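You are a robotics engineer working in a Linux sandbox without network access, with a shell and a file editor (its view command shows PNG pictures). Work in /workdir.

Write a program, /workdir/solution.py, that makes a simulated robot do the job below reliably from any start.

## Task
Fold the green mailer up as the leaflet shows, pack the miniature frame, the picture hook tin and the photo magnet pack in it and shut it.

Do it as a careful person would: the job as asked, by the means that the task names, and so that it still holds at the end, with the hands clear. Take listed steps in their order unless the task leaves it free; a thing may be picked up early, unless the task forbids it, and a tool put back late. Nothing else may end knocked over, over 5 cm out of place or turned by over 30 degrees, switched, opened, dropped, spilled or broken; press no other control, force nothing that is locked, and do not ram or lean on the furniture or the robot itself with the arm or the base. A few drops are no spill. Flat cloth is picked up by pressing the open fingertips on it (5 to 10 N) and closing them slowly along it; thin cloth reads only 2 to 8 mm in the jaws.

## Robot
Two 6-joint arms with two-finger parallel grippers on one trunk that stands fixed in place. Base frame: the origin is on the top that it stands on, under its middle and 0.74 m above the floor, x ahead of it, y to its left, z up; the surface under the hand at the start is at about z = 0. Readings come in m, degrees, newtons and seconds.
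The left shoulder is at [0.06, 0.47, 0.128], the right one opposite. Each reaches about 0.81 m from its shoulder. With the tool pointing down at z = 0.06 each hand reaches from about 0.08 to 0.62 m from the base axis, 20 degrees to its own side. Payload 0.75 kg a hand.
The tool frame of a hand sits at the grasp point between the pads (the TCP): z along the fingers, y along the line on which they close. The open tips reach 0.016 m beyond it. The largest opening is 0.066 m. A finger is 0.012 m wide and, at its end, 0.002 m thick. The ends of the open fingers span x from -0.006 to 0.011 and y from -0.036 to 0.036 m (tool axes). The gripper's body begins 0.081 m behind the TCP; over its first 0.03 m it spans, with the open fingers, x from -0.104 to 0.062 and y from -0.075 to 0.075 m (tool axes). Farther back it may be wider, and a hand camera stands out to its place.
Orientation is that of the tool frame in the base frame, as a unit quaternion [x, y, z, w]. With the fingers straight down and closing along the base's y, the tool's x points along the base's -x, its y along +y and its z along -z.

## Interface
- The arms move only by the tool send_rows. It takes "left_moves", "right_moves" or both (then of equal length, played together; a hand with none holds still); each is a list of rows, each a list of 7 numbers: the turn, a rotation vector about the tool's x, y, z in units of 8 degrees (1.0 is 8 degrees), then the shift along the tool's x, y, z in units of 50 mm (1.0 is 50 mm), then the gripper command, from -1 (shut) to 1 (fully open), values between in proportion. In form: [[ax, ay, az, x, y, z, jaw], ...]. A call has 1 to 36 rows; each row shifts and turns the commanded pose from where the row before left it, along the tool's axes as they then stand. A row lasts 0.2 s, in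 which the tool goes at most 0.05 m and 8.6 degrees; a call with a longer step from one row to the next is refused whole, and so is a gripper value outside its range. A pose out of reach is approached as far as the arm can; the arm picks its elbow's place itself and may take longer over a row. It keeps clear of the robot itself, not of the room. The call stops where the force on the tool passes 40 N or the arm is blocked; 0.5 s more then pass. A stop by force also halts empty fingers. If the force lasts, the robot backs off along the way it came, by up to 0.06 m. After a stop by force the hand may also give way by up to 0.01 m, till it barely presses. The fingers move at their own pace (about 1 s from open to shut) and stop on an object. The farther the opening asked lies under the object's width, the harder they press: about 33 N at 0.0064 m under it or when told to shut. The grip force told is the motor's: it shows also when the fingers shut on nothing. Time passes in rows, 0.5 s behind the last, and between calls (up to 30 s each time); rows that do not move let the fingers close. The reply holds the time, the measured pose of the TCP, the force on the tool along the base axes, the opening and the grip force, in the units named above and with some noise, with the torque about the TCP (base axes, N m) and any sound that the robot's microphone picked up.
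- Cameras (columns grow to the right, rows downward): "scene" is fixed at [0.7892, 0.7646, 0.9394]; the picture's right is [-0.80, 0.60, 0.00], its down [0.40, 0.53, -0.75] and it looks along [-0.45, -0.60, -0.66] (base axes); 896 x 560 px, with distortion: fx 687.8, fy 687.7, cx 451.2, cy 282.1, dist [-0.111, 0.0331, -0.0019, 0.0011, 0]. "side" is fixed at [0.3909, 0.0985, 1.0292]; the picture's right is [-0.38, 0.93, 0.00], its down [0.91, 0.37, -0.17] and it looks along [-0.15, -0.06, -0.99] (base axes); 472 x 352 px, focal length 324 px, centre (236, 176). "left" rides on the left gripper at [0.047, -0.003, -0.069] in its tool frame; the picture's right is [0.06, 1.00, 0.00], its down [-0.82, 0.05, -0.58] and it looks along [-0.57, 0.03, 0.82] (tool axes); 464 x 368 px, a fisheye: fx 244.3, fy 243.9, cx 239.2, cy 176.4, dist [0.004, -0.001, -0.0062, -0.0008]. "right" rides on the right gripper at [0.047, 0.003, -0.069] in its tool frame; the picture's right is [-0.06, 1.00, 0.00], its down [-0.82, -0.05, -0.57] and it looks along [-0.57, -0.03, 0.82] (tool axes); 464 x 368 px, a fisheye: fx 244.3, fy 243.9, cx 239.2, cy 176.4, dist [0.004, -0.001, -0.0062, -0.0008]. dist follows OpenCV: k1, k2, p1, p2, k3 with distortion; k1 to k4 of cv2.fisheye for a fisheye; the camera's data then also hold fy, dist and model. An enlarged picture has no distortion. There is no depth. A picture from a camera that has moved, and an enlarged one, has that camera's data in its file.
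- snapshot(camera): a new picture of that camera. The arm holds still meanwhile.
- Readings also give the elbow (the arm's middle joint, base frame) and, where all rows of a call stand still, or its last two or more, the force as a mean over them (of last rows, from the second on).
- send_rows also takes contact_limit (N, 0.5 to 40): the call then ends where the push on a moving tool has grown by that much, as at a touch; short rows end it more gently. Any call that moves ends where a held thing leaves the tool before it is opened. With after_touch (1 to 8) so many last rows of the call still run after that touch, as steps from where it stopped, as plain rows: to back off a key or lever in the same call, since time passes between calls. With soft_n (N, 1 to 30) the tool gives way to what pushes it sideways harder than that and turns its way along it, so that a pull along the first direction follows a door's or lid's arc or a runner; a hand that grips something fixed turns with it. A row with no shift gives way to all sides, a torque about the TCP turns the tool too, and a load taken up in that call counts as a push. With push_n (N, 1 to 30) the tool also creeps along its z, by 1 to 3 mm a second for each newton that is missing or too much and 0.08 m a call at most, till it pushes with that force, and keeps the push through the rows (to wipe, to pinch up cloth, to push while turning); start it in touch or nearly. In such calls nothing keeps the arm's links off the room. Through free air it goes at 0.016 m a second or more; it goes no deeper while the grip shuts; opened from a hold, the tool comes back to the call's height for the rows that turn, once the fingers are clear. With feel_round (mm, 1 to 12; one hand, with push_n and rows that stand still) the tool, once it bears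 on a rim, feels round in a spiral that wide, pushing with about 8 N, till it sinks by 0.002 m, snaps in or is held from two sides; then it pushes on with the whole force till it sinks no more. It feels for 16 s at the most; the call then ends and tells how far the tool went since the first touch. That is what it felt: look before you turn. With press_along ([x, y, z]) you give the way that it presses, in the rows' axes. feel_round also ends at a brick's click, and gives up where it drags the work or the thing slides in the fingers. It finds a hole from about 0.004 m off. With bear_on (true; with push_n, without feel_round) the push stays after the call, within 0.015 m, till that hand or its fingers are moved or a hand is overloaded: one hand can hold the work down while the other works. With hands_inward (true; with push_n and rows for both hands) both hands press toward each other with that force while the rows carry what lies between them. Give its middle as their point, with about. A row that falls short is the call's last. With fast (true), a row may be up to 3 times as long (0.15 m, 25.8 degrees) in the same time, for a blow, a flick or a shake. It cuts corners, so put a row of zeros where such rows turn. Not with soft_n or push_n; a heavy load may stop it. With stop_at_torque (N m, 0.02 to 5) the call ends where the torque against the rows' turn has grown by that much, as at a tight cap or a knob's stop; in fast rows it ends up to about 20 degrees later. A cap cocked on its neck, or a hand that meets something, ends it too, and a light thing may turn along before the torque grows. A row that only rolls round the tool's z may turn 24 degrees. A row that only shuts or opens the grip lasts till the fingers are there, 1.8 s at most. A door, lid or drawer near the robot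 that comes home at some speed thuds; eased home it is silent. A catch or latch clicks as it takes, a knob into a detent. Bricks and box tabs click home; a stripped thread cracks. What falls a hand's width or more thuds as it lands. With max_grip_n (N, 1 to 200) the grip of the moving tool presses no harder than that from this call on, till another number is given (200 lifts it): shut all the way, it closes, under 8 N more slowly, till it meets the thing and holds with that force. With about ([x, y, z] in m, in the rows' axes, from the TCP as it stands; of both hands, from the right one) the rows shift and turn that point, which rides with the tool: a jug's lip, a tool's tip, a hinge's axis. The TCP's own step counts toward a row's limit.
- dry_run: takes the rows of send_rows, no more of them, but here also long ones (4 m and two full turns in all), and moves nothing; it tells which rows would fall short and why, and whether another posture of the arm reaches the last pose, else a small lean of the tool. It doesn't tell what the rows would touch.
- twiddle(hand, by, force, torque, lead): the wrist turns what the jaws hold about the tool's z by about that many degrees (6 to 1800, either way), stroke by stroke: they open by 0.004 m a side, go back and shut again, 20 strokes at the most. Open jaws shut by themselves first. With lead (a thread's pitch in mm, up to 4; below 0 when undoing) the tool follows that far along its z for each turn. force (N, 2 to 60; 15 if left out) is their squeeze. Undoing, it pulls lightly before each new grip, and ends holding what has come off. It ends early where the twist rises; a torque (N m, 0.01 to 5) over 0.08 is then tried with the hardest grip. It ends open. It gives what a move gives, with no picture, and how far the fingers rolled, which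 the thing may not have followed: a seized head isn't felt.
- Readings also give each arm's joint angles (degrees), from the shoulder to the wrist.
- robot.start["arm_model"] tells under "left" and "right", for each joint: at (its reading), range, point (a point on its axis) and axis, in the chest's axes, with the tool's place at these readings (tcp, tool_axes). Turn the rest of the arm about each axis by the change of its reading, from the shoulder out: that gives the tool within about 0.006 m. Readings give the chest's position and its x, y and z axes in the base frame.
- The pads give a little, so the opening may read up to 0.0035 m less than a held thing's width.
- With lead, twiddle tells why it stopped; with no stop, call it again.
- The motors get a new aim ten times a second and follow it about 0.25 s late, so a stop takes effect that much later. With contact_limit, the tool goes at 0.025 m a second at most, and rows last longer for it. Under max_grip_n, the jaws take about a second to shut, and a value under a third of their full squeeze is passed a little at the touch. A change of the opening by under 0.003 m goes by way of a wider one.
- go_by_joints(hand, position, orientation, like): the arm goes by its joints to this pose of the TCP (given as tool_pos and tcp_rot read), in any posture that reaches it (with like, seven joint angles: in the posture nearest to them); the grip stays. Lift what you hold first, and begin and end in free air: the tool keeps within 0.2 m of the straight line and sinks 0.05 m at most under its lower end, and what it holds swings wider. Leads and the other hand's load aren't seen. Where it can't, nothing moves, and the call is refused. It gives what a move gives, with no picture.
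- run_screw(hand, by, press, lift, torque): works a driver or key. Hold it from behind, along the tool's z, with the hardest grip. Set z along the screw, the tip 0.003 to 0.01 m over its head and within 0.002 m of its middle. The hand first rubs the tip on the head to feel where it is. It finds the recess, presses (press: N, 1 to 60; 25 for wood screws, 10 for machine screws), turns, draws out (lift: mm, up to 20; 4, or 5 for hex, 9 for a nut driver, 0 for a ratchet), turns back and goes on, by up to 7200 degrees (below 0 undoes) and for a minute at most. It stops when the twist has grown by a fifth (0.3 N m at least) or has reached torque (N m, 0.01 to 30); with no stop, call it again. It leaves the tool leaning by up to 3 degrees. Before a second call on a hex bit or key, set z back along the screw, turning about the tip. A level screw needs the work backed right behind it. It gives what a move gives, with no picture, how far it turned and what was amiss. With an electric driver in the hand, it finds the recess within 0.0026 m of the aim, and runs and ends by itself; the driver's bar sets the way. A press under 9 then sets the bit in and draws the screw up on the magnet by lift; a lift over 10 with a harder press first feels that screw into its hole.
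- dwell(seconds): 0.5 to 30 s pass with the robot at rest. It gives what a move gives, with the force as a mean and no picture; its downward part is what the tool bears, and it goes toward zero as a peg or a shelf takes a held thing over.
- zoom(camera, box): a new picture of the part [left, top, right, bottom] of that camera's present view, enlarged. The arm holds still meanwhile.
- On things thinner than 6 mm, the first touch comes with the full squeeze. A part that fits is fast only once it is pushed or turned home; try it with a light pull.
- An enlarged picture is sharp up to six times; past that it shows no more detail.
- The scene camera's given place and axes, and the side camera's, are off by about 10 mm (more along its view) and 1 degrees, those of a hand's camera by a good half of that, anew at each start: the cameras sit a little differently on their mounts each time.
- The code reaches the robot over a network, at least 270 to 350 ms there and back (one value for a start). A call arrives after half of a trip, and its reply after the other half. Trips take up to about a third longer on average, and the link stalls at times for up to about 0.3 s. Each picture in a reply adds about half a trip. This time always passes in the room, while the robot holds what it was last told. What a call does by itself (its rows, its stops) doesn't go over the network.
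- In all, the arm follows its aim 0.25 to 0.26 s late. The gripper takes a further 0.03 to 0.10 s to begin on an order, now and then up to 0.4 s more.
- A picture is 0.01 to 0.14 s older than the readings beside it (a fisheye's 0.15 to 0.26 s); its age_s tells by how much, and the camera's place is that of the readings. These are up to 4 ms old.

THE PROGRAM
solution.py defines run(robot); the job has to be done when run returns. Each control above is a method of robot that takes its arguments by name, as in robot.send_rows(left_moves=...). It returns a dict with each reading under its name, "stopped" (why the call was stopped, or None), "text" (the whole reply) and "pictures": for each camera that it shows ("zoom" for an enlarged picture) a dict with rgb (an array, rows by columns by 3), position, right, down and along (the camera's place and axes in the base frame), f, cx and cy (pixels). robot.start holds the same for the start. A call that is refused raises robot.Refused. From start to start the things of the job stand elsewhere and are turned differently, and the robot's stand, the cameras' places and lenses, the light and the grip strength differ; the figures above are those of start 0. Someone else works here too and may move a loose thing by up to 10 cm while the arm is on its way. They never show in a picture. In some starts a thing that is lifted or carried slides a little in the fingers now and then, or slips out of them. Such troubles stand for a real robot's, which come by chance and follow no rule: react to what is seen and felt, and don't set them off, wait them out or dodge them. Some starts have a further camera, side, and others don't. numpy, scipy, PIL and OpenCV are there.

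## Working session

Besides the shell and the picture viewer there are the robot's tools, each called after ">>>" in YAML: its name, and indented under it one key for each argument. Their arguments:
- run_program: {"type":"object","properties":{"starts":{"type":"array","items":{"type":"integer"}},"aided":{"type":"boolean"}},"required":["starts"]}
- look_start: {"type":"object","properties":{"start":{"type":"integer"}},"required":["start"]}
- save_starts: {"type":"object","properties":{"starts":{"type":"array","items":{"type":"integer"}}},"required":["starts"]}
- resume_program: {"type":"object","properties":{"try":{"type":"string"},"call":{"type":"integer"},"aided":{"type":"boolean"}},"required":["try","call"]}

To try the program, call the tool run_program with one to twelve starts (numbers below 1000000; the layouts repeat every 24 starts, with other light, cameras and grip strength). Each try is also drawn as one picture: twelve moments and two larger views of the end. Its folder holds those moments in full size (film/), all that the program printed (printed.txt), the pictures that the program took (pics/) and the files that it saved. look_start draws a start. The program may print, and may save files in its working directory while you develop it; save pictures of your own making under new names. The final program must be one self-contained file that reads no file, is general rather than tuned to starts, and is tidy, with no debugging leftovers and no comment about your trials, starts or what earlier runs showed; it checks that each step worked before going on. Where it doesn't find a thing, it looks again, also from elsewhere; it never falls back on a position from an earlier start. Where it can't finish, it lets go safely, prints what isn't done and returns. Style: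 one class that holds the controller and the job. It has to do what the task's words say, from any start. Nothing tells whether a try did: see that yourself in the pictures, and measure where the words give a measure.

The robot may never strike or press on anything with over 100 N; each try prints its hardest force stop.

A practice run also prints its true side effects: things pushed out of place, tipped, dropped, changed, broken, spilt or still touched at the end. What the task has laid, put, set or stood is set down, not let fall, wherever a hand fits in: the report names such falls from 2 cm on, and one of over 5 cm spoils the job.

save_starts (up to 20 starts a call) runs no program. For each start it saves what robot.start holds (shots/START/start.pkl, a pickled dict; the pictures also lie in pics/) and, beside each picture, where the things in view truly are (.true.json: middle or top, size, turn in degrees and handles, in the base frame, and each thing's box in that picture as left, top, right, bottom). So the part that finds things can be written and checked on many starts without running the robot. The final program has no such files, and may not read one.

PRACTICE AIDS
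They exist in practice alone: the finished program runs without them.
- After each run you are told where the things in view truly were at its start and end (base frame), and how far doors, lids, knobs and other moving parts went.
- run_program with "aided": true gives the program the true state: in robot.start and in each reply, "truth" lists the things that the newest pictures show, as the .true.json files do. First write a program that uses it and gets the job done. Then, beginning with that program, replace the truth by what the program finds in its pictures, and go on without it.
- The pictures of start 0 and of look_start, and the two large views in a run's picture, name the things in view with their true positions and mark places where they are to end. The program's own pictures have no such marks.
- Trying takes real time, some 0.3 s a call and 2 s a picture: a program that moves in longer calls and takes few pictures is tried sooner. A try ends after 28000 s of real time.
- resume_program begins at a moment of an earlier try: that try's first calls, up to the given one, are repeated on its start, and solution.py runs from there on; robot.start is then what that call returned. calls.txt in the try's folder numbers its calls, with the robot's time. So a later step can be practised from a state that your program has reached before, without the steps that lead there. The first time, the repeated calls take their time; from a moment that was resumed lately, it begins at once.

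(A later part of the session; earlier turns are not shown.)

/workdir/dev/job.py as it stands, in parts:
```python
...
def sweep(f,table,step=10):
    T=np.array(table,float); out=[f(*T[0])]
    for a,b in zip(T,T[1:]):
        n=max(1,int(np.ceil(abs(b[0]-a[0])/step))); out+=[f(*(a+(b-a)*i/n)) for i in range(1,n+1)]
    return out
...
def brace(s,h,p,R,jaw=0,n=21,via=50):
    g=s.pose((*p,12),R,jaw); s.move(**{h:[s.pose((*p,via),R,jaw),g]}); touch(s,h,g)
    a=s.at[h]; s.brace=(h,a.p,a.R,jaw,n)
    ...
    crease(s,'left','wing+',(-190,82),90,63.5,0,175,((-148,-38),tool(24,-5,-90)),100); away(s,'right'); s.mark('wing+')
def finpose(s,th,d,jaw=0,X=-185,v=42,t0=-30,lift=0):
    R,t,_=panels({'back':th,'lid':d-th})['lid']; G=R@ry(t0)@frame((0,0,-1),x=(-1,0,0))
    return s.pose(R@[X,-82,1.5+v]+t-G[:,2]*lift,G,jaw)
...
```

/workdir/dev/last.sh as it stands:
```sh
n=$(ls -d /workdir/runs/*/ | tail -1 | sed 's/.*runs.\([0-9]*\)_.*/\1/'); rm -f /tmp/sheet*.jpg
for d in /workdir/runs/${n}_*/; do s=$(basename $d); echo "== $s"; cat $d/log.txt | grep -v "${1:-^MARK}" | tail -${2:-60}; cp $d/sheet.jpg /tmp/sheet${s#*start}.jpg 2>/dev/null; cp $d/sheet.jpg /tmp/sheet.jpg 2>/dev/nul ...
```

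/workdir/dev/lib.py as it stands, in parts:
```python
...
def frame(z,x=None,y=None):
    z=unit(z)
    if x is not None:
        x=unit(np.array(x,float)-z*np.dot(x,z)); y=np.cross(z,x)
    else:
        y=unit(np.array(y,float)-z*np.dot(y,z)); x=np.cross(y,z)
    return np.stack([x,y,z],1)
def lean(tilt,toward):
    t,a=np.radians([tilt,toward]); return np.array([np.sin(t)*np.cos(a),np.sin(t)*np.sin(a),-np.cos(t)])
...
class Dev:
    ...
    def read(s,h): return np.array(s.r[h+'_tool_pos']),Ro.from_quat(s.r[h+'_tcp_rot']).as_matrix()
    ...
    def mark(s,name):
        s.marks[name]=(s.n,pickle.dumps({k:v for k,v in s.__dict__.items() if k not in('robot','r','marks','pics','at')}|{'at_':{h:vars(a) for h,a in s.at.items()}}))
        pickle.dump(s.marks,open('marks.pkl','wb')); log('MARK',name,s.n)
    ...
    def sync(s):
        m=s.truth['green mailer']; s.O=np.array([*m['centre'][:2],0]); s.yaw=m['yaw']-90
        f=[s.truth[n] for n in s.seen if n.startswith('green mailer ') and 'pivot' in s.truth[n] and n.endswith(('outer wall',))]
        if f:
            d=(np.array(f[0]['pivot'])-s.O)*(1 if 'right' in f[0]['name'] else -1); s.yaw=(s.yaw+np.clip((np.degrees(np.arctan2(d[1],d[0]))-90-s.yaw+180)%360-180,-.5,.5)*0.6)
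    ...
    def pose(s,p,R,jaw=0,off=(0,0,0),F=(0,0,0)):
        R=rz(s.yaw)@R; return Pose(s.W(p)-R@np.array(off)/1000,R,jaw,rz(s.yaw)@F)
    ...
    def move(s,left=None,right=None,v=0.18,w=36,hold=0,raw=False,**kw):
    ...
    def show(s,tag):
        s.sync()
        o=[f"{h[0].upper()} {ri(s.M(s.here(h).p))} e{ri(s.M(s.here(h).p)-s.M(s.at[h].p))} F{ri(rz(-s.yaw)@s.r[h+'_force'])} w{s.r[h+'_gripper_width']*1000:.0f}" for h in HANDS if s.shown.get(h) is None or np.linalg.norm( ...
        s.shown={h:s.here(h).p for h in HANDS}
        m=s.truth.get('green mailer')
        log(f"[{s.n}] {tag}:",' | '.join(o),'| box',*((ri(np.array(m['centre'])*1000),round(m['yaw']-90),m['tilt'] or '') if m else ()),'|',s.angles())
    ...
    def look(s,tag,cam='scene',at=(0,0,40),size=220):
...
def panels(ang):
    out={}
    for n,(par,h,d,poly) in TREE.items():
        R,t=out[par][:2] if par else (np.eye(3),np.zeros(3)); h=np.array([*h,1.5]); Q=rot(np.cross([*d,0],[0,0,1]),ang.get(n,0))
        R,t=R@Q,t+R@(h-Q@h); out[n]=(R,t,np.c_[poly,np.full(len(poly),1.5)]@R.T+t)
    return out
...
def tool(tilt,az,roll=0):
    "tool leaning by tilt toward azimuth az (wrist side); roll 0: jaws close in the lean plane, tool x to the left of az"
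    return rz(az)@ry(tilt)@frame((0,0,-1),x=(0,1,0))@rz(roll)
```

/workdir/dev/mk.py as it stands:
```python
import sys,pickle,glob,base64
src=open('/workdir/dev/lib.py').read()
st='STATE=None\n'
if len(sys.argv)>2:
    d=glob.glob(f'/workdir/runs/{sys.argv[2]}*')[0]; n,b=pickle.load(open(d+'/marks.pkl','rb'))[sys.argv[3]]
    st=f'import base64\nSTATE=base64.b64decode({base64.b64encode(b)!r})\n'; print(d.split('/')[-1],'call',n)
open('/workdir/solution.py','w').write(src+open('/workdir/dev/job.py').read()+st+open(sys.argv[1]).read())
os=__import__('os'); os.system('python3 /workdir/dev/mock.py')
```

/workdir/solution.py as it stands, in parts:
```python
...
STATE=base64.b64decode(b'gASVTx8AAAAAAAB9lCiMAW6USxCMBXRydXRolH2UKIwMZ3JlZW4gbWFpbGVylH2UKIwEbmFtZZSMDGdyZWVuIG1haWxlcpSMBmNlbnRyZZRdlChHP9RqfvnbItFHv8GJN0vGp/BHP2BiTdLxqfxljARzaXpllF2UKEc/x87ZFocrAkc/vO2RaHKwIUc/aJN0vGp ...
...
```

```bash
cd /workdir; cat dev/mock.py dev/chk.py dev/plan.py; cat dev/vis.py dev/pnp.py dev/kin.py; cat runs/044_start2/log.txt
```

```text
"offline run of solution.py on ideal arms: reports reach, limit and singularity trouble"
import os,sys,pickle,json; os.chdir('/tmp')
exec(open('/workdir/solution.py').read())
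from scipy.spatial import cKDTree
_c=open('/workdir/dev/chk.py').read(); exec(_c[_c.index('def grid'):_c.index('def pdist')])
L0=len(open('/workdir/dev/lib.py').readlines()); _h=hand(0); _r=np.random.RandomState(0); C0=np.vstack(list(_h.values())); _k=_r.rand(len(C0))<0.3; FG=(np.sign(C0[:,1])*(np.arange(len(C0))<len(_h['fing'])))[_k]; C0=C0[_k]
def segd(P,a,b): u=np.clip((P-a)@(b-a)/((b-a)@(b-a)),0,1); return np.linalg.norm(P-a-u[:,None]*(b-a),axis=1).min()
class Mock:
    jaw={'left':66,'right':66}
    def cloud(m,h): p,R=m.P[h]; return (C0+np.outer(FG,[0,m.jaw[h]/2,0])+[0,0,15])@R.T+p*1000
    def __init__(m,st):
        m.start=pickle.load(open(f'/workdir/shots/{st}/start.pkl','rb')); m.tr=json.load(open(f'/workdir/shots/{st}/pics/000_scene.true.json'))['things']; m.start['truth']=m.tr
        m.q={h:np.delete(m.start[h+'_joint angles'],2) for h in HANDS}; m.P={h:fk(h,m.q[h]) for h in HANDS}; m.n=0; m.t=0
    def reply(m,stop=None):
        r={'time':m.t,'stopped':stop,'text':'','truth':m.tr}; m.n+=1; m.t+=1
        for h in HANDS: r.update({h+'_tool_pos':m.P[h][0],h+'_tcp_rot':Ro.from_matrix(m.P[h][1]).as_quat(),h+'_joint angles':np.insert(m.q[h],2,0),h+'_force':np.zeros(3),h+'_gripper_width':0.003})
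        return r
    def send_rows(m,left_moves=None,right_moves=None,contact_limit=None,**k):
        stop=None
        Ws={h:{} for h in HANDS}
        for i in range(len(left_moves or right_moves)):
            if stop: break
            for h,rows in(('left',left_moves),('right',right_moves)):
                if not rows: continue
                r=rows[i]; W=Ws[h]; m.jaw[h]=(r[6]+1)*33
                p,R=m.P[h]; p=p+R@np.array(r[3:6])*.05; R=R@Ro.from_rotvec(np.radians(r[:3])*8).as_matrix(); m.P[h]=(p,R); q=ik(h,p,R,m.q[h]); m.t+=0.2/(1+bool(left_moves and right_moves))
                low=lambda k,v,lim: W.__setitem__(k,min(W.get(k,999),round(v))) if v<lim else 0
                if q is None: low('unreach',0,1); continue
                rr=np.hypot(*(p-.2*R[:,2]-[.06,.47*SIDE[h],0])[:2])*1000
                low('rmin',rr,180); low('rmax-',-rr,-562); low('q5',abs(q[4]),14)
                low(f'limit{np.argmin(np.minimum(q-LO,HI-q))+1}',min((q-LO).min(),(HI-q).min()),5); m.q[h]=q
                C=m.cloud(h); J=fk(h,q,True)[2]; low('self',segd(C[C0[:,0]<-60],J[2][0]*1000,J[3][0]*1000),65)
                low('mast',(np.hypot(C[:,0],C[:,1])-np.where(C[:,2]<80,45,22)).min(),15); low('table',C[C0[:,2]<-70,2].min()+max(0,-(p+R[:,2]*TIP)[2]*1000),8)
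                o=HANDS[h=='left']; low('hands',cKDTree(C).query(m.cloud(o))[0].min(),12)
                if contact_limit and (p+R[:,2]*TIP)[2]-abs(R[2,1])*(r[6]+1)*.0165<.003: stop='as was asked'
        for h,W in Ws.items():
            if W:
                import traceback; print(m.n,h,W,[f'{f.name}:{f.lineno-L0}' for f in traceback.extract_stack()[2:-2] if f.name!='move'],ri(m.q[h]))
        return m.reply(stop)
    def go_by_joints(m,hand,position,orientation,like):
        m.P[hand]=(np.array(position),Ro.from_quat(orientation).as_matrix()); m.q[hand]=ik(hand,*m.P[hand],np.delete(like,2)); return m.reply()
    def dwell(m,seconds): return m.reply()
M=Mock(2); Dev.look=lambda *a,**k:None; ang=lambda s,n:45
def _sync(s):
    m=[t for t in M.tr if t['name']=='green mailer'][0]; s.O=np.array([*m['centre'][:2],0]); s.yaw=m['yaw']-90
def setbox(g):
    m=[t for t in M.tr if t['name']=='green mailer'][0]; m['centre']=[g[0],g[1],0.002]; m['yaw']=g[2]+90
Dev.sync=_sync; MOCK=setbox
if STATE:
    d=pickle.loads(STATE); setbox([*d['O'][:2],d['yaw']])
    for h in HANDS: M.q[h]=d['qd'][h]-d['dq'][h]; M.P[h]=d['cmd'][h]
    M.start=M.reply()
try: run(M); print('mock ok',M.n,'calls',round(M.t),'s')
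except Exception as e:
    import traceback; print('MOCK FAIL',repr(e)[:200],[f'{f.name}:{f.lineno}' for f in traceback.extract_tb(e.__traceback__)[1:]])
import os; os.chdir('/tmp')
exec(open('/workdir/dev/lib.py').read())
def grid(x,y,d,n=6):
    g=np.stack(np.meshgrid(*[np.linspace(*r,max(2,int(abs(r[1]-r[0])/n)+1)) for r in(x,y,d)]),-1).reshape(-1,3); return g*[1,1,-1]
def hand(jaw):
    F=np.vstack([grid((-min(27,6+d*.32),min(27,6+d*.32)),(d*.08,min(26,2+d*.38)),(d,d),5) for d in range(16,89,4)])+[0,jaw/2,0]
    return {'fing':np.vstack([F,F*[1,-1,1]]),'rail':grid((-20,20),(-75,75),(88,112)),'stub':grid((20,62),(-10,10),(88,110)),'motor':grid((-40,20),(-25,25),(112,155),10),'block':grid((-118,-40),(-25,25),(118,155),8),'wrist':grid((-35,35),(-35,35),(160,250),14)}
def pdist(P,pan,name):
    R,t,_=pan[name]; L=(P-t)@R; poly=np.array(TREE[name][3],float); a=poly; b=np.roll(poly,-1,0); e=b-a
    w=L[:,None,:2]-a; u=np.clip((w*e).sum(-1)/(e*e).sum(-1),0,1); d=np.linalg.norm(w-u[...,None]*e,axis=-1).min(1)
    ins=(((a[:,1]>L[:,None,1])!=(b[:,1]>L[:,None,1]))&(L[:,None,0]<a[:,0]+w[...,1]*e[:,0]/(e[:,1]+1e-9))).sum(1)%2==1
    return np.hypot(np.where(ins,0,d),L[:,2]-1.5).min()-1.5
def check(tag,h,p,R,jaw,ang,box=(0.29,-0.10,10),off=(0,0,0),near=None,lim=8):
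    p=np.array(p,float)-R@off; pan=panels(ang); O=np.array([*box[:2],0]); Z=rz(box[2]); o=[]
    for k,P in hand(jaw).items():
        P=P@R.T+p; Wp=P@Z.T/1000+O
        for n in pan:
            d=pdist(P,pan,n)
            if d<lim and not(abs(pan[n][2][:,2]-1.5).max()<1): o.append(f'{k}-{n}:{d:.0f}')
        if P[:,2].min()<lim+3: o.append(f'{k}-table:{P[:,2].min():.0f}')
        m=(np.hypot(Wp[:,0],Wp[:,1])*1000-np.where(Wp[:,2]<0.08,45,22)).min()
        if m<20: o.append(f'{k}-mast:{m:.0f}')
    Rw=Z@R; pw=Z@p/1000+O; q=ik(h,pw-Rw[:,2]*TIP,Rw,near); Wc=pw-Rw[:,2]*0.215-[0.06,0.47*SIDE[h],0]
    print(tag,'r%.2f'%np.hypot(*Wc[:2]),'UNREACH' if q is None else ri(q)+(' LIMIT' if (q<LO+3).any() or (q>HI-3).any() else ''),*o)
    return near if q is None else q
Q0={'left':np.array([28,-9,96,0,94,28.]),'right':np.array([56,40,34,0,107,56.])}
exec(open('/workdir/dev/chk.py').read())
from scipy.ndimage import distance_transform_edt as edt
G0=np.array([-320,-340,-8.]); GS=4.; GN=(160,170,80)
def field(ang,skip=()):
    V=np.ones(GN,bool); pan=panels(ang)
    for n,(R,t,_) in pan.items():
        if n in skip: continue
        poly=np.array(TREE[n][3]); m=np.zeros((400,400),np.uint8); cv2.fillPoly(m,[np.round(poly/2+200).astype(np.int32)],1); y,x=np.nonzero(m)
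        I=np.round((np.c_[x*2-400,y*2-400,x*0+1.5]@R.T+t-G0)/GS).astype(int); I=I[((I>=0)&(I<GN)).all(1)]; V[tuple(I.T)]=False
    return edt(V).astype(np.float32)*GS
def crosses(a,b,pan):
    for n,(R,t,_) in pan.items():
        la,lb=(a-t)@R,(b-t)@R
        if (la[2]-1.5)*(lb[2]-1.5)<0:
            x=la+(lb-la)*(1.5-la[2])/(lb[2]-la[2])
            if cv2.pointPolygonTest(np.array(TREE[n][3],np.float32),(float(x[0]),float(x[1])),True)>-1: return True
def plan(h,stages,box,tilts=range(0,81,8),azs=range(-180,180,12),rolls=range(-180,180,15),q0=None,margin=10,dmin=24,rmin=0.19,q5min=22,branches=(0,1),off=None):
    "stages: (tag,p,jaw,offy,ang[,filter])"
    O=np.array([*box[:2],0]); Z=rz(box[2]); A=[(t,a,r) for t in tilts for a in azs for r in rolls if t or a==azs[0]]; Rs=np.array([tool(*a) for a in A]); S=[]
    for st in stages:
        tag,p,jaw,oy,ang=st[:5]; D=field(ang); pan={k:v for k,v in panels(ang).items() if v[2][:,2].max()>2}; HP=np.vstack(list(hand(jaw).values())); HP=HP[HP[:,2]<-dmin]; HP=HP[np.random.RandomState(0).rand(len(HP))<0.45]; c=[]
        for a,R in zip(A,Rs):
            if len(st)>5 and not st[5](*a): continue
            tip=np.array(p)-R[:,1]*oy; Rw=Z@R; pw=Z@tip/1000+O; Wc=pw-Rw[:,2]*0.215-[0.06,0.47*SIDE[h],0]; r=np.hypot(*Wc[:2])
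            if r<0.165 or r>0.56 or tip[2]-abs(R[2,1])*jaw/2<min(0,p[2])-1: continue
            P=HP@R.T+tip
            if P[:,2].min()<3: continue
            if any(crosses(tip+g*R[:,1]*jaw/2,tip+g*R[:,1]*jaw/2-R[:,2]*150,pan) for g in((1,-1) if jaw else (1,))): continue
            q=ik(h,pw-Rw[:,2]*TIP,Rw)
            if q is None: continue
            d=D[tuple(np.clip(np.round((P-G0)/GS).astype(int),0,np.array(GN)-1).T)]; Wp=P@Z.T/1000+O
            cost=(np.clip(1-d/margin,0,1)**2).sum()*0.5+max(0,12-P[:,2].min())*0.5+max(0,rmin-r)*300+max(0,r-0.53)*200+max(0,q5min-abs(q[4]))*0.5+max(0,0.07-np.hypot(Wp[:,0],Wp[:,1]).min())*500
            for b in branches:
                qq=q if b==0 else (q*[1,1,1,1,-1,1]+[0,0,0,180,0,180]+180)%360-180
                m=min((qq-LO).min(),(HI-qq).min())
                if m>6: c.append((cost+max(0,20-m)*0.15,a,qq,tip))
        c.sort(key=lambda x:x[0]); S.append(c[:1500]); 
        if not c: print('none at',tag); return
    cum=np.array([x[0]+(0 if q0 is None else (abs(x[2]-q0).max()/60)**2) for x in S[0]]); back=[]
    for a,b in zip(S,S[1:]):
        qa=np.array([x[2] for x in a],np.float32); qb=np.array([x[2] for x in b],np.float32); T=cum[:,None]+(((qa[:,None]-qb[None])/25)**2).sum(-1)
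        back.append(T.argmin(0)); cum=T.min(0)+[x[0] for x in b]
    i=cum.argmin(); path=[i]; print('total',round(cum[i],1))
    for bk in back[::-1]: i=bk[i]; path.append(i)
    for st,c,i in zip(stages,S,path[::-1]):
        x=c[i]; check(f'{st[0]} {x[1]} c{x[0]:.0f}',h,x[3],tool(*x[1]),st[2],st[4],box,near=x[2],lim=3)
import json,numpy as np,cv2
from PIL import Image
def load(base):
    c=json.load(open(base+'.json')); c={k:(np.array(v) if isinstance(v,list) else v) for k,v in c.items()}
    c['rgb']=np.array(Image.open(base+'.png').convert('RGB')); return c
def project(c,P):
    P=np.asarray(P,float); d=P-c['position']
    x=d@c['right'];y=d@c['down'];z=d@c['along']
    fy=c.get('fy',c['f']); m=c.get('model')
    if m=='fisheye':
        r=np.hypot(x,y)+1e-12; th=np.arctan2(r,z); k=c['dist']
        t=th*(1+k[0]*th**2+k[1]*th**4+k[2]*th**6+k[3]*th**8); a=x/r*t;b=y/r*t
    else:
        a=x/z;b=y/z
        if m=='radial':
            k1,k2,p1,p2,k3=c['dist']; r2=a*a+b*b; s=1+k1*r2+k2*r2**2+k3*r2**3
            a,b=a*s+2*p1*a*b+p2*(r2+2*a*a), b*s+p1*(r2+2*b*b)+2*p2*a*b
    return np.stack([c['f']*a+c['cx'],fy*b+c['cy']],-1)
def rect(c,org,yaw,xr,yr,res,z=0.003):
    xs=np.arange(xr[0],xr[1],res);ys=np.arange(yr[0],yr[1],res)
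    X,Y=np.meshgrid(xs,ys,indexing='ij'); a=np.radians(yaw)
    P=np.stack([org[0]+X*np.cos(a)-Y*np.sin(a),org[1]+X*np.sin(a)+Y*np.cos(a),X*0+z],-1)
    uv=project(c,P).astype(np.float32)-0.5
    return cv2.remap(c['rgb'],uv[...,0],uv[...,1],cv2.INTER_CUBIC)
import os,sys; os.chdir('/tmp'); sys.path.insert(0,'/workdir/dev')
exec(open('/workdir/dev/lib0.py').read())
from vis import project
from scipy.optimize import least_squares
from scipy.ndimage import map_coordinates
np.set_printoptions(precision=1,suppress=True,linewidth=200)
HALF=[(-300,0),(-300,58),(-298.5,65.5),(-294,72),(-287.5,76.5),(-280,78),(-236,78),(-236,83),(-229,83),(-206.3,145.5),(-175,145.5),(-155.6,129),(-143,116),(-136,105.5),(-130.5,92),(-127,91.6),(-124.4,92),(-122.5,119),(-108.5,143.8),(-63,143.8),(-59,140),(-57.5,140),(-57.5,166.5),(-54,166.5),(-51,242.5),
 (51,242.5),(54,166.5),(57.5,166.5),(57.5,140),(59,140),(63,143.8),(109.5,143.8),(123.5,119),(125.5,92),(127.5,91.6),(127.5,11),(121,9),(116.5,0)]
OUT=np.array(HALF+[(x,-y) for x,y in HALF[::-1][1:-1]])
SLOTS=[np.array([(x-12,y-2.5),(x+12,y-2.5),(x+12,y+2.5),(x-12,y+2.5)]) for x in(-29.5,29.5) for y in(-87.7,87.7)]
def samples(step=4):
    P=[];N=[]
    for poly in[OUT]+SLOTS:
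        for a,b in zip(poly,np.roll(poly,-1,0)):
            L=np.linalg.norm(b-a)
            if L<6: continue
            t=(b-a)/L
            for u in np.linspace(2.5,L-2.5,max(1,int(L/step))): P.append(a+t*u); N.append([-t[1],t[0]])
    P=np.array(P);N=np.array(N)
    return np.c_[P,np.full(len(P),2.9)]/1000,np.c_[N,np.zeros(len(P))]
SP,SN=samples()
def green(rgb):
    f=cv2.GaussianBlur(rgb.astype(np.float32),(0,0),0.7); return (f[...,1]-f[...,0])/(f[...,1]+f[...,0]+40),f.sum(-1)/3
def moved(c,x):
    R=Ro.from_rotvec(x[:3]).as_matrix(); d=dict(c); d['position']=c['position']+x[3:]
    for k in('right','down','along'): d[k]=R@c[k]
    return d
def fit(c,P,N,x0=np.zeros(6),ranges=(30,20,10,5,3,3)):
    g,lum=green(c['rgb']); x=x0.copy(); H,W=g.shape
    for rg in ranges:
        cc=moved(c,x); u=project(cc,P); n=project(cc,P+N*0.001)-u
        t=project(cc,P+np.cross(N,[0,0,1])*0.001)-u; t/=np.linalg.norm(t,axis=1)[:,None]; m=np.c_[-t[:,1],t[:,0]]; m*=np.sign((m*n).sum(1))[:,None]
        ok=(u[:,0]>3)&(u[:,0]<W-3)&(u[:,1]>3)&(u[:,1]<H-3)&((P-cc['position'])@cc['along']>0.02)
        s=np.arange(-rg-2,rg+2.1,0.5); q=u[:,None]+s[None,:,None]*m[:,None]-0.5
        G=map_coordinates(g,[q[...,1],q[...,0]],order=1,cval=np.nan); 
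        D=np.nan_to_num(G[:,:-6]-G[:,6:])*(G[:,:-6]>0.06)*(G[:,6:]<-0.01)
        k=(D*(1-0.5*abs(s[3:-3])/rg)).argmax(1); i=np.arange(len(k)); ok&=D[i,k]>0.1
        w=np.clip(G[:,:-1]-G[:,1:],0,None); sm=(s[1:]+s[:-1])/2; w=np.nan_to_num(w)*(abs(sm[None]-s[3:-3][k][:,None])<2.6); off=(w*sm).sum(1)/(w.sum(1)+1e-9)
        e=(u+off[:,None]*m)[ok]; mm_=m[ok]; Pk=P[ok]
        if ok.sum()<20: return None
        f=lambda x:np.r_[((project(moved(c,x),Pk)-e)*mm_).sum(1),x[:3]/0.08,x[3:]/0.02]
        r=least_squares(f,x,loss='cauchy',f_scale=max(rg/5,0.6),x_scale=[1,1,1,.2,.2,.2]); x=r.x
    res=f(x)[:-6]; cov=np.linalg.inv(r.jac.T@r.jac)*0.25
    return x,int((abs(res)<1).sum()),int(ok.sum()),np.sqrt(np.diag(cov)),Pk,res
if __name__=='__main__':
  OUTD=[]
  for st in(2,4,16):
    Z=pickle.load(open(f'/workdir/runs/011_start{st}/id.pkl','rb')); R=rz(Z['yaw']); P=SP@R.T+Z['O']; N=SN@R.T; ims=[]
    for d in Z['D']:
        if 'pic' not in d: continue
        c=d['pic']; best=None
        for k in range(5):
            x0=np.zeros(6)
            if k: x0[:3]=np.random.normal(size=3)*0.04
            r=fit(c,P,N,x0)
            if r and(best is None or r[1]>best[1]): best=r
        if best is None or best[1]<70: continue
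        x=best[0]; p,Rt=d['m1']; tip=p+Rt[:,2]*0.015; dt=x[3:]+Ro.from_rotvec(x[:3]).apply(tip-c['position'])+c['position']-tip
        OUTD.append(dict(st=st,h=d['h'],x=x,n=best[1],m=d['m1'],cpos=c['position'],F=d['F'],q=d['q'],m0=d['m0'],sd=best[3],Pk=(best[4]-Z['O'])@R,res=best[5]))
        if st==4 and d['j']==0: print(d['h'][0],np.round(ik(d['h'],p,Rt)).astype(int),best[1:3],'rot',np.degrees(x[:3]),'rotT',np.degrees(Rt.T@x[:3]),'tip',dt*1000,'tipT',Rt.T@dt*1000)
        im=c['rgb'][...,::-1].copy()
        for u in project(moved(c,x),P): 
            if abs(u).max()<1000: im[int(np.clip(u[1],0,367)),int(np.clip(u[0],0,463))]=(0,0,255)
        ims.append(im)
    cv2.imwrite(f'/tmp/p{st}.jpg',np.vstack([np.hstack(ims[i:i+12:4]) for i in(0,20)]))
  pickle.dump(OUTD,open('/workdir/dev/pnp.pkl','wb')); print(len(OUTD))
import os,sys; os.chdir('/tmp'); sys.path.insert(0,'/workdir/dev')
exec(open('/workdir/dev/lib0.py').read())
from scipy.optimize import least_squares
np.set_printoptions(precision=1,suppress=True,linewidth=200)
def ry(a): return Ro.from_euler('y',a,degrees=True).as_matrix()
def fk(h,q,full=False):
    sg=1 if h=='left' else -1; S=np.array([0.06,0.47*sg,0.128]); A=rz(-sg*q[0])
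    E=S+A@ry(q[1]+11.3)@[0,0,0.3059]; F=A@ry(q[1]+q[2]); W=E+F@[0,0,0.3]; G=F@rz(-sg*q[3]); R=G@ry(q[4])@rz(-sg*q[5])
    p=W+0.2*R[:,2]
    if full: return p,R,[(S,np.array([0,0,-sg])),(S,A[:,1]),(E,A[:,1]),(W,-sg*F[:,2]),(W,G[:,1]),(W,-sg*R[:,2])],E,W
    return p,R
def grav(h,q):
    p,R,ax,E,W=fk(h,q,True); S=ax[0][0]
    ms=[(1,S+0.65*(E-S),0.8),(2,E+0.6*(W-E),0.75),(5,W+0.08*R[:,2]-0.015*R[:,0],0.85)]
    return np.array([sum(np.cross(c-o,[0,0,-9.81*m])@a for k,c,m in ms if k>=j) for j,(o,a) in enumerate(ax)])
if __name__=='__main__':
  D=pickle.load(open('/workdir/dev/pnp.pkl','rb'))
  for st in(2,4,16):
   for h in('left','right'):
    d=[x for x in D if x['st']==st and x['h']==h and x['n']>100]
    for x in d: x['qq']=ik(h,*x['m']); x['g']=grav(h,x['qq']); x['dir']=np.sign(x['qq']-ik(h,*x['m0']))
    def res(v,mode):
        o=[]
        for x in d:
            p,R=x['m']; dq=v[:6]+(mode>0)*v[12:18]*x['g']+(mode>1)*v[18:24]*x['dir']; p2,R2=fk(h,x['qq']+dq)
            c=p2+R2@(R.T@(x['cpos']-p)+v[6:9]/1000); Rc=R2@Ro.from_rotvec(np.radians(v[9:12])).as_matrix()@R.T
            Y=rz(v[24]); c=Y@(c-[.27,-.06,0])+[.27,-.06,0]; Rc=Y@Rc
            o.append(np.r_[(c-x['cpos']-x['x'][3:])*1000,np.degrees((Ro.from_matrix(Rc)*Ro.from_rotvec(x['x'][:3]).inv()).as_rotvec())*4])
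        return np.array(o)
    for mode in(0,1,2):
        r=least_squares(lambda v:np.r_[res(v,mode).ravel(),v[:6]/3,v[6:9]/8,v[9:12]/0.7,v[12:24]/1.5,v[24]/0.3],np.zeros(25),loss='soft_l1'); v=r.x; e=res(v,mode)
        print(st,h[0],mode,len(d),'med',np.round(np.median(abs(e),0)*1.48,1),'dq',v[:6],'mount',v[6:12],*(('flex',np.round(v[13:18]*10)) if mode else ()),*(('bl',np.round(v[18:24]*10)) if mode>1 else ()))
[20] held: L [-148,-10,8] e[0,0,0] F[0,0,1] w0 | R [-275,-41,112] e[0,0,0] F[1,-1,-1] w66 | box [319,-139,2] -5  | 
   t8 D5 a0.1 x0 6.2 z -1.0 x 0.9 dz 0.2 f[-11,0,2]
   t20 D5 a1.2 x0 4.1 z -0.6 x 0.7 dz 0.0 f[-9,2,0]
[29] prise: L [-148,-9,9] e[8,11,0] F[-2,4,22] w0 | R [-237,-44,55] e[-1,-1,-2] F[-4,3,-4] w66 | box [328,-124,2] -3  | tuck=57
[30] over: R [-195,-43,56] e[3,-1,1] F[-4,2,6] w42 | box [328,-124,2] -3  | tuck=118
[33] rest: R [-273,-44,109] e[-2,-2,-1] F[1,2,-5] w50 | box [328,-124,2] -3  | tuck=61
MARK tuck 33
[40] slide: L [-48,20,8] e[0,0,0] F[6,-10,9] w0 | R [-216,-137,130] e[0,0,0] F[1,0,0] w66 | box [314,-88,2] -3  | 
[41] slide: L [-48,22,8] e[0,0,0] F[5,-11,8] w0 | box [310,-75,2] -3  | 
[45] held: L [-150,44,7] e[0,0,0] F[1,-2,0] w0 | R [-195,-118,117] e[0,0,0] F[0,-1,-1] w66 | box [310,-75,2] -3  | tuck=61
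   t8 D5 a0.3 x0 2.9 z 0.0 x -0.6 dz 0.0 f[1,-8,8]
   t20 D5 a1.3 x0 3.7 z 0.8 x 2.9 dz -0.3 f[-2,-18,17]
[54] prise: L [-150,46,7] e[1,8,0] F[-1,2,21] w0 | R [-190,-76,60] e[0,1,2] F[0,-7,1] w66 | box [311,-69,2] -3  | tuck=61
   t8 D5 a0.9 x0 2.5 z -0.2 x -1.3 dz 0.4 f[-1,-12,2]
   t20 D5 a1.2 x0 4.8 z 0.6 x -0.8 dz 0.1 f[-1,-8,1]
[63] prise:  | box [310,-69,2] -3  | wing-=63 tuck=61
[64] over: R [-191,-19,16] e[0,1,1] F[-1,-2,7] w30 | box [311,-69,2] -3  | wing-=172 tuck=61
[67] rest: R [-193,-80,108] e[-3,-1,-2] F[0,0,2] w50 | box [311,-69,2] -3  | wing-=92 tuck=61
MARK wing- 67
[73] held: L [-188,122,115] e[0,0,0] F[0,2,-1] w66 | R [-145,-34,3] e[0,0,0] F[1,3,2] w0 | box [310,-68,2] -3  | wing-=92 tuck=61
   t8 D5 a-0.1 x0 3.1 z 5.3 x -6.3 dz 4.6 f[-1,6,1]
   t20 D8 a0.1 x0 6.3 z 2.6 x 4.0 dz 1.2 f[-2,10,1]
[82] prise: L [-193,76,70] e[-3,-2,10] F[-1,6,1] w66 | R [-145,-36,3] e[3,-3,-1] F[-3,0,29] w0 | box [313,-70,2] -3  | wing-=92 wing+=1 tuck=60
   t8 D8 a1.4 x0 3.6 z 2.7 x 3.0 dz 0.2 f[0,13,3]
   t20 D8 a1.4 x0 6.3 z 3.0 x 5.0 dz -0.3 f[-1,10,5]
[91] prise: L [-193,78,66] e[-3,0,5] F[-1,8,-2] w66 | R [-144,-36,3] e[5,-5,-1] F[-4,-2,30] w0 | box [314,-69,2] -2  | wing-=92 wing+=70 tuck=60
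[92] over: L [-192,22,20] e[-2,1,3] F[-2,11,8] w30 | box [314,-69,2] -2  | wing-=92 wing+=172 tuck=60
[95] rest: L [-192,80,111] e[-2,1,1] F[0,1,3] w50 | box [314,-69,2] -2  | wing-=92 wing+=92 tuck=60
MARK wing+ 96
[102] pinch: L [26,48,9] e[0,7,0] F[-3,-6,19] w0 | R [-187,-85,43] e[0,0,0] F[2,-1,3] w2 | box [316,-65,2] -1  | wing-=87 lid=-1 tuck=60
[104] (15, 5): R [-181,-83,63] e[-3,-1,-3] F[0,1,-11] w2 | box [316,-65,2] -1  | back=11 wing-=89 lid=-5 tuck=60
[105] (35, 8): R [-171,-82,87] e[-4,0,-5] F[2,3,-12] w2 | box [317,-65,4] -1 1 | back=20 wing-=88 lid=-6 fear+=1 outer+=1 tuck=60
[106] (60, 12): R [-149,-81,110] e[-8,0,-6] F[-1,2,-10] w2 | box [318,-65,4] -1 1 | back=33 wing-=89 lid=-5 fear+=1 outer+=2 tuck=60
[108] (90, 25): L [25,48,9] e[7,12,0] F[1,-8,21] w0 | R [-110,-81,131] e[-9,2,-4] F[-5,-9,-5] w2 | box [325,-61,2] 1  | back=51 wing-=90 lid=-4 fear+=1 tuck=60
[109] (130, 55): R [-14,-80,132] e[-5,2,5] F[-9,-10,4] w2 | box [325,-61,2] 1  | back=86 wing-=92 lid=3 fear+=1 wing+=92 tuck=60
  STOP stopped in row 5 (right hand): the force on the tool passed its limit at 40 N (the readings are from after the stop); the commanded pose is now the me
[110] (170, 78): L [25,48,9] e[0,0,0] F[4,-2,1] w0 | R [18,-77,112] e[0,0,0] F[4,1,6] w2 | box [332,-57,2] 2  | back=99 wing-=96 lid=9 fear+=1 wing+=71 tuck=60
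```

View /workdir/runs/044_start2/sheet.jpg

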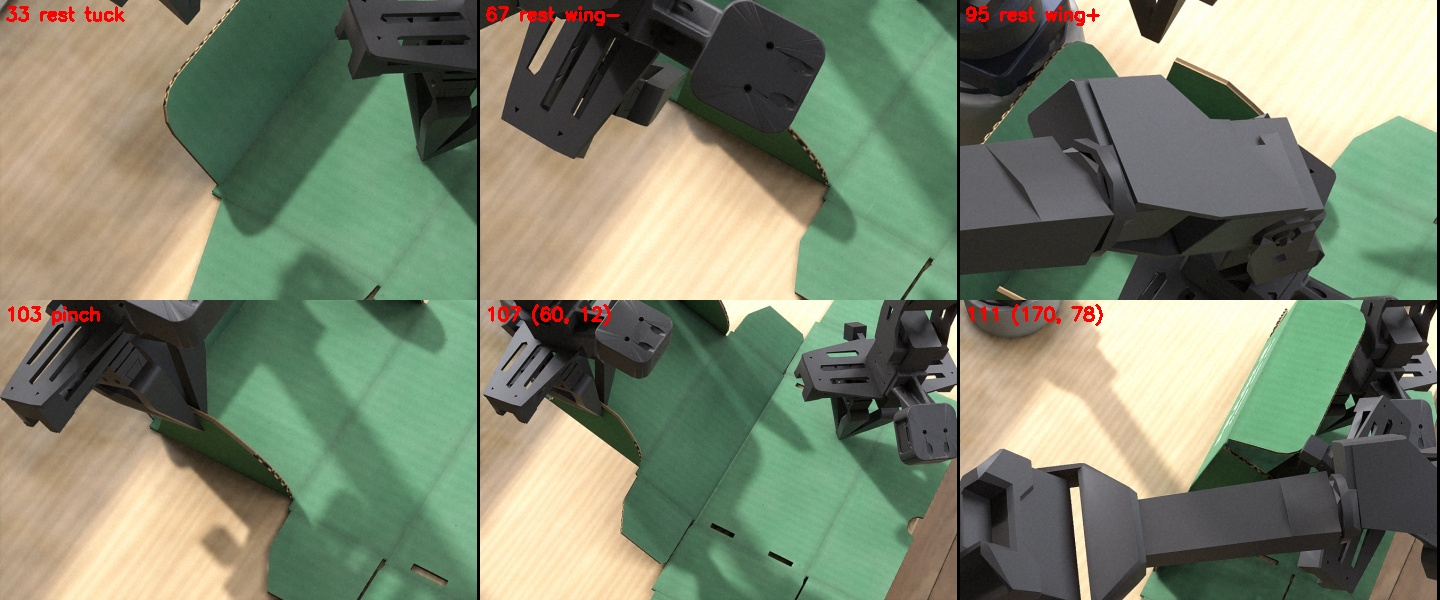

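View /workdir/start0/pics/000_scene.png

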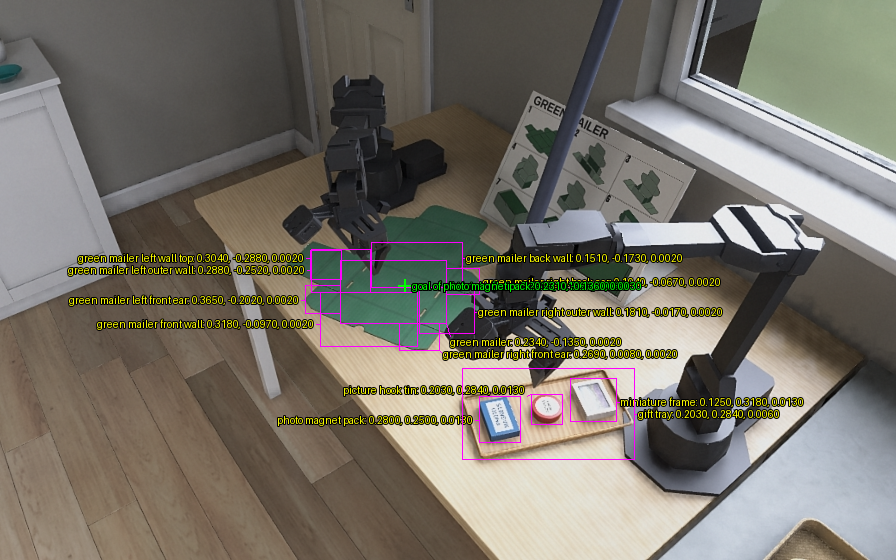

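```bash
cd /workdir; grep -n -A16 "def wingpose" dev/job0.py; cat runs/031_start2/log.txt | tail -22; cat runs/032_start2/log.txt | tail -22
```

```text
53:def wingpose(s,th,ph,om,jaw=0,X=-185,d=24,oy=0,sk=-14):
54-    R,t,_=panels({'back':th,'lid':ph,'wing-':om})['wing-']
55-    return s.pose(R@[X,-82-d,1.5]+t,R@rz(sk)@tool(90,-90,0),jaw,(0,oy,0))
56-def back1(s):
57-    s.move(right=s.pose((-110,-200,200),tool(15,-90,180),66)); branch(s,'right',s.pose((-110,-200,200),tool(15,-90,0),66),-1)
58-    s.move(right=s.pose((-190,-150,60),tool(15,-90,0),66,(0,33,0)))
59-    hold(s,'left',(-112,20),tool(22,30,0),0,18)
60-    zt=prise(s,'right',(-190,-145.5),-90,0,'wing-',63.5,top=30)
61-    P=lambda Y,z,t: s.pose((-186,Y,z+zt),tool(t,-90,0),66,(0,33,0))
62-    s.move(right=[P(-153,25,30),P(-153,6,52)],v=.1); s.show('rest'); s.mark('winged')
63-def back2(s):
64-    s.sync(); P=lambda Y,z,t: s.pose((-186,Y,z),tool(t,-90,0),66,(0,33,0))
65-    s.move(right=[P(-150,6,52),P(-115,6,52)],v=.06); s.show('in')
66-    s.move(right=[wingpose(s,0,0,38,j,d=26,oy=j/2) for j in(60,50,40,30,20,10,0,0)],v=.1,hold=3); s.show('pinch'); s.look('pinch',at=(-170,-90,30),size=130)
67-    up(s,'left',30); hold(s,'left',(42,30),tool(28,20,0),0,12,30); s.show('held'); s.sync()
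68-    f=lambda *a: wingpose(s,*a,d=26)
69-    T=[(0,0,38),(20,0,28),(45,-10,8),(70,-25,-12),(90,-40,-12),(115,-58,-12),(145,-80,-12),(170,-100,-12)]
box [ 0.262 -0.074  0.   ] 37
MARK placed 10
branch [25,-12,107,-165,-88,-13] [25,-11,107,-165,-88,-13]
[20] prise 1.7: L [-107,23,8] e[-2,1,0] F[3,7,20] w0 | R [-194,-94,41] e[-4,10,-1] F[1,0,-5] w66 | box [262,-85,2] 36  | 
[25] prise 2.1: R [-194,-95,46] e[-4,10,0] F[0,1,-5] w66 | box [261,-87,2] 35  | wing-=2
[30] prise 1.9: R [-191,-99,45] e[-1,5,-1] F[0,-3,-6] w66 | box [261,-89,2] 34  | wing-=35
[31] rest: R [-181,-131,37] e[5,1,3] F[-4,3,1] w66 | box [261,-89,2] 34  | wing-=12
MARK winged 31
[32] in: R [-182,-97,34] e[4,-2,2] F[5,-4,-4] w66 | box [261,-89,2] 34  | wing-=20
  TEXT right hand out of reach, approached as far as the arm can: row 1 (row 1: the arm would meet the robot's body; short by 0.004 m and 5.0 degrees)
[33] pinch:  | box [261,-89,2] 34  | wing-=23
[38] held: L [43,23,8] e[0,0,0] F[2,10,19] w0 | box [263,-93,2] 32  | back=1 wing-=21
  TEXT right hand out of reach, approached as far as the arm can: row 1 (row 1: the arm would meet the robot's body; short by 0.005 m and 7.0 degrees)
[39] (20, 0, 28):  | box [261,-93,2] 31  | back=7 wing-=38
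[40] (45, -10, 10): L [45,28,9] e[2,0,1] F[1,9,18] w0 | R [-170,-93,67] e[-18,15,-21] F[-12,-5,1] w2 | box [261,-92,4] 29 2 | back=22 front=2 wing-=27
[42] (70, -22, 0): L [51,28,8] e[8,-1,0] F[3,5,16] w0 | R [-147,-82,93] e[-28,26,-17] F[-14,-5,2] w2 | box [264,-87,2] 24  | back=47 front=1 wing-=23 lid=-9
[43] (90, -35, 0): L [58,27,8] e[16,-2,0] F[5,7,16] w0 | R [-123,-73,107] e[-33,35,-12] F[-17,-11,8] w2 | box [270,-78,2] 22  | back=59 front=1 wing-=27 lid=-12
[45] (115, -50, 0): L [62,26,8] e[19,-2,0] F[5,8,16] w0 | R [-76,-74,119] e[-25,34,1] F[-14,-17,16] w2 | box [273,-72,2] 20  | back=92 front=1 wing-=26 lid=-40
[46] (140, -65, 0): L [56,27,8] e[13,-1,0] F[3,10,17] w0 | R [-41,-69,106] e[-24,39,3] F[-13,-13,7] w2 | box [263,-68,2] 13  | back=130 wing-=34 lid=-67
[48] (170, -90, 0): R [-15,-73,88] e[-18,35,18] F[-21,-20,22] w3 | box [264,-64,2] 13  | back=149 bear-=-28 wing-=36 lid=-75 bear+=-28
[51] free: L [47,26,8] e[5,-3,0] F[1,6,17] w0 | R [-88,-126,130] e[-12,46,4] F[-6,2,0] w66 | box [260,-74,2] 21  | back=77 bear-=-26 wing-=17 bear+=-26
MARK back 52
[6] drag: L [-78,105,8] e[0,0,0] F[3,6,7] w30 | R [89,-58,4] e[0,0,0] F[-9,-6,5] w30 | box [225,-77,2] 26  | 
[7] drag: L [-40,114,9] e[0,0,0] F[5,7,7] w30 | R [143,-48,5] e[0,0,0] F[-12,-5,4] w30 | box [225,-75,2] 36  | 
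[8] drag: L [-20,113,9] e[0,0,0] F[3,9,7] w30 | R [178,-30,5] e[0,0,0] F[-16,-5,0] w30 | box [227,-76,2] 37  | 
```

```bash
cd /workdir
python3 - <<'E'
s=open('dev/job.py').read()
s=s[:s.index('def finpose')]+'''def finpose(s,th,d,w=90,t=0,jaw=0,X=-186,v=34,lift=0,k=0):
    pan=panels({'back':th,'lid':d-th,'wing-':w}); R,o,_=pan['wing-']; n=R[:,2]; z=lean(t,180); z=z-n*(z@n); G=frame(z,y=n)
    P=R@[X,-82-v,1.5]+o; E=pan['back'][0]@[-127.3,0,1.5]+pan['back'][1]; a=(E-[-56.5,0,1.5])[[0,2]]/1000; b=(P-E)[[0,2]]/1000
    Mb=0.0025*(0.42*th+7); Ml=0.0023*(0.42*(th-d)+7)-0.015; A=np.array([[a[1],-a[0]],[b[1],-b[0]]]); u=np.clip((th-d-35)/35,0,1)
    f=(1-u)*A[0]/0.071**2*(Mb+Ml)+(u*np.linalg.solve(A,[Mb+Ml,-Ml]) if u else 0)
    return s.pose(P-G[:,2]*lift,G,jaw,F=k*np.array([f[0],0,f[1]]))
def back(s):
    s.sync(); s.move(right=finpose(s,0,0,jaw=44,lift=100)); s.move(left=s.pose((10,70,140),tool(20,60,0),0)); brace(s,'left',(35,0),tool(30,55,0)); s.sync()
    s.move(right=[finpose(s,0,0,jaw=44,lift=l) for l in(70,35,0)]); s.move(right=[finpose(s,0,0,90,0,0)],hold=4); s.show('pinch')
    f=lambda th,d,w,t,k: finpose(s,th,d,w,t,k=k)
    T=[(0,0,90,0,0),(1,0,58,0,0),(25,-3,58,0,1),(50,0,58,0,1),(70,3,65,3,1),(90,10,85,6,1),(130,32,90,12,1),(168,62,90,18,1)]
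    for i in range(1,len(T)):
        r=s.move(right=sweep(f,T[i-1:i+1]),v=.1); s.show(f'{T[i]}')
        if i in(3,7): s.look(f'{T[i]}',at=(-60,-20,60),size=220)
        if r['stopped']: break
    s.move(right=sweep(f,[T[-1],(130,48,90,10,.5),(88,28,90,0,0)]),v=.1); s.move(right=[finpose(s,88,28,90,0,44)]*4+[finpose(s,88,28,90,0,44,lift=70)],v=.1); s.look('free',at=(-60,-20,60),size=220); s.show('free')
'''
open('dev/job.py','w').write(s)
E
cat > dev/e13.py <<'E'
def run(robot):
    s=Dev(robot,STATE)
    back(s); s.mark('back')
E
python3 dev/mk.py dev/e13.py 044 'wing+'
```

```text
3 left {'rmax-': -579} ['back:99', 'brace:43'] [52,56,43,30,77,8]
4 left {'rmax-': -579} ['back:99', 'brace:43', 'touch:-32'] [52,57,44,30,76,7]
5 left {'rmax-': -579} ['back:100'] [52,58,45,18,77,7]
6 left {'rmax-': -578} ['back:100'] [52,58,45,18,77,7]
7 left {'rmax-': -578} ['back:104'] [52,58,45,18,77,7]
7 right {'q5': 14} ['back:104'] [72,-12,149,36,14,42]
8 left {'rmax-': -578} ['back:104'] [52,58,45,18,77,7]
8 right {'q5': 14} ['back:104'] [70,-16,145,29,22,45]
9 left {'rmax-': -578} ['back:104'] [53,58,46,19,77,7]
10 left {'rmax-': -578} ['back:104'] [53,58,46,19,77,7]
11 left {'rmax-': -578} ['back:104'] [53,58,46,19,77,7]
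12 left {'rmax-': -578} ['back:104'] [52,58,45,18,77,7]
13 left {'rmax-': -578} ['back:104'] [51,58,45,17,76,7]
14 left {'rmax-': -578} ['back:107'] [52,58,45,18,77,7]
15 left {'rmax-': -578} ['back:107'] [52,58,45,18,77,7]
mock ok 16 calls 31 s
044_start2 call 96
```

```bash
cd /workdir; sed -i "s/brace(s,'left',(35,0),tool(30,55,0))/brace(s,'left',(35,12),tool(32,68,0))/; s/(1,0,58,0,0),(25,-3,58,0,1),(50,0,58,0,1),(70,3,65,3,1)/(1,0,58,12,0),(25,-3,58,8,1),(50,0,58,3,1),(70,3,65,3,1)/" dev/job.py; python3 dev/mk.py dev/e13.py 044 'wing+'
```

```text
mock ok 16 calls 31 s
044_start2 call 96
```

>>> resume_program:
  try: "044_start2"
  call: 96
  aided: true

```text
start 2: the program ran to its end; ended at 194 s after 18 calls; force stops 0; side effects: gift mailer is still touched; picture: runs/045_start2/film.png
truly, at the start (base frame, m): green mailer middle [0.241, -0.077, 0.002], turned 94.0 degrees; miniature frame middle [0.311, 0.467, 0.013], turned -179.0 degrees; green mailer inside top [0.237, -0.077, 0.003], turned 94.0 degrees; picture hook tin middle [0.312, 0.382, 0.013], turned -179.0 degrees; photo magnet pack middle [0.313, 0.297, 0.013], turned -179.0 degrees; green mailer left inner wall middle [0.257, -0.282, 0.002], turned to 0.0 degrees (shut 90.0, open 0.0); gift tray middle [0.312, 0.382, 0.006], turned -179.0 degrees; green mailer left wall top middle [0.254, -0.244, 0.002], turned to 0.0 degrees (shut 90.0, open 0.0); green mailer left front ear middle [0.34, -0.185, 0.002], turned to -0.0 degrees (shut 90.0, open 0.0); green mailer left outer wall middle [0.251, -0.206, 0.002], turned to -0.0 degrees (shut 90.0, open 0.0); green mailer left back ear middle [0.159, -0.199, 0.002], turned to 0.0 degrees (shut 90.0, open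 0.0)
truly, at the end (base frame, m): green mailer middle [0.332, -0.055, 0.002], turned 96.0 degrees; miniature frame middle [0.311, 0.467, 0.013], turned -179.0 degrees; green mailer inside top [0.328, -0.055, 0.003], turned 96.0 degrees; picture hook tin middle [0.312, 0.382, 0.013], turned -179.0 degrees; photo magnet pack middle [0.313, 0.297, 0.013], turned -179.0 degrees; green mailer front wall middle [0.423, -0.046, 0.002], turned to 0.4 degrees (shut 90.0, open 0.0); green mailer right front ear middle [0.41, 0.069, 0.002], turned to 0.3 degrees (shut 90.0, open 0.0); green mailer left lid wing middle [0.219, -0.149, 0.108], turned to 88.6 degrees (shut 90.0, open 0.0); green mailer right outer wall middle [0.319, 0.074, 0.002], turned to 0.5 degrees (shut 90.0, open 0.0); green mailer back wall middle [0.249, -0.063, 0.025], turned to 42.2 degrees (shut 90.0, open 0.0); green mailer tuck flap middle [0.161, -0.072, 0.167], turned to 47.7 degrees (shut 90.0, open 0.0); green mailer left front ear middle [0.434, -0.16, 0.002], turned to 0.1 degrees (shut 90.0, open 0.0); green mailer left outer wall middle [0.345, -0.183, 0.002], turned to 0.6 degrees (shut 90.0, open 0.0); green mailer right back ear middle [0.239, 0.052, 0.025], turned to 0.3 degrees (shut 90.0, open 0.0); green mailer right wall top middle [0.315, 0.112, 0.002], turned to 0.1 degrees (shut 90.0, open 0.0); green mailer lid middle [0.189, -0.069, 0.092], turned to 9.6 degrees (shut 90.0, open 0.0)
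truly, parts that move: green mailer left inner wall turns from 90 (shut) to 0 (open) degrees: 0 at the start, 0 to 0 on the way, 0 at the end; green mailer left wall top turns from 90 (shut) to 0 (open) degrees: 0 at the start, 0 to 0 on the way, -0 at the end; green mailer left front ear turns from 90 (shut) to 0 (open) degrees: -0 at the start, -0 to 0.1 on the way, 0.1 at the end; green mailer left outer wall turns from 90 (shut) to 0 (open) degrees: -0 at the start, -0 to 0.6 on the way, 0.6 at the end; green mailer left back ear turns from 90 (shut) to 0 (open) degrees: 0 at the start, 0 to 0.4 on the way, 0.4 at the end; green mailer back wall turns from 90 (shut) to 0 (open) degrees: -0 at the start, -0.1 to 96.2 on the way, 42.2 at the end; green mailer left lid wing turns from 90 (shut) to 0 (open) degrees: 0 at the start, 0 to 172 on the way, 88.6 at the end; green mailer front wall turns from 90 (shut) to 0 (open) degrees: 0.1 at the start, 0 to 0.5 on the way, 0.4 at the end
```

```bash
cd /workdir; bash dev/last.sh
```

```text
== 045_start2
[102] pinch: L [35,11,10] e[0,9,0] F[1,-10,21] w0 | R [-189,-87,37] e[-2,3,2] F[0,3,1] w2 | box [316,-63,2] -2  | wing-=86 tuck=60
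[103] (1, 0, 58, 12, 0): R [-188,-103,32] e[-2,0,1] F[2,2,0] w2 | box [316,-62,2] -2  | wing-=58 lid=1 tuck=60
[104] (25, -3, 58, 8, 1): R [-184,-100,55] e[-2,0,-2] F[1,2,-12] w2 | box [317,-61,2] -2  | back=13 wing-=60 lid=-8 tuck=60
[105] (50, 0, 58, 3, 1): L [35,11,9] e[5,15,0] F[-2,2,22] w0 | R [-169,-101,78] e[-1,-3,-7] F[-6,-3,-8] w3 | box [321,-58,2] 0  | back=23 wing-=61 lid=-5 tuck=60
[107] (70, 3, 65, 3, 1): L [35,10,9] e[11,18,0] F[5,-2,24] w0 | R [-154,-96,94] e[-5,-6,-8] F[-13,-8,-1] w3 | box [327,-56,2] 3  | back=28 wing-=70 tuck=60
[108] (90, 10, 85, 6, 1): L [34,10,9] e[16,19,0] F[-1,5,21] w0 | R [-117,-84,115] e[1,-4,-1] F[-12,-8,2] w2 | box [332,-55,2] 6  | back=38 wing-=86 lid=13 tuck=60
[109] (130, 32, 90, 12, 1): R [-48,-80,117] e[-5,2,2] F[-11,-7,5] w2 | box [332,-55,2] 6  | back=59 wing-=92 lid=32 tuck=46
[110] (168, 62, 90, 18, 1): R [7,-76,115] e[-8,6,31] F[-10,-12,35] w3 | box [332,-55,2] 6  | back=94 wing-=98 lid=10 wing+=84 tuck=32
[114] free: R [-96,-81,202] e[-1,1,2] F[1,1,-4] w44 | box [332,-55,2] 6  | back=42 wing-=89 lid=10 tuck=48
```

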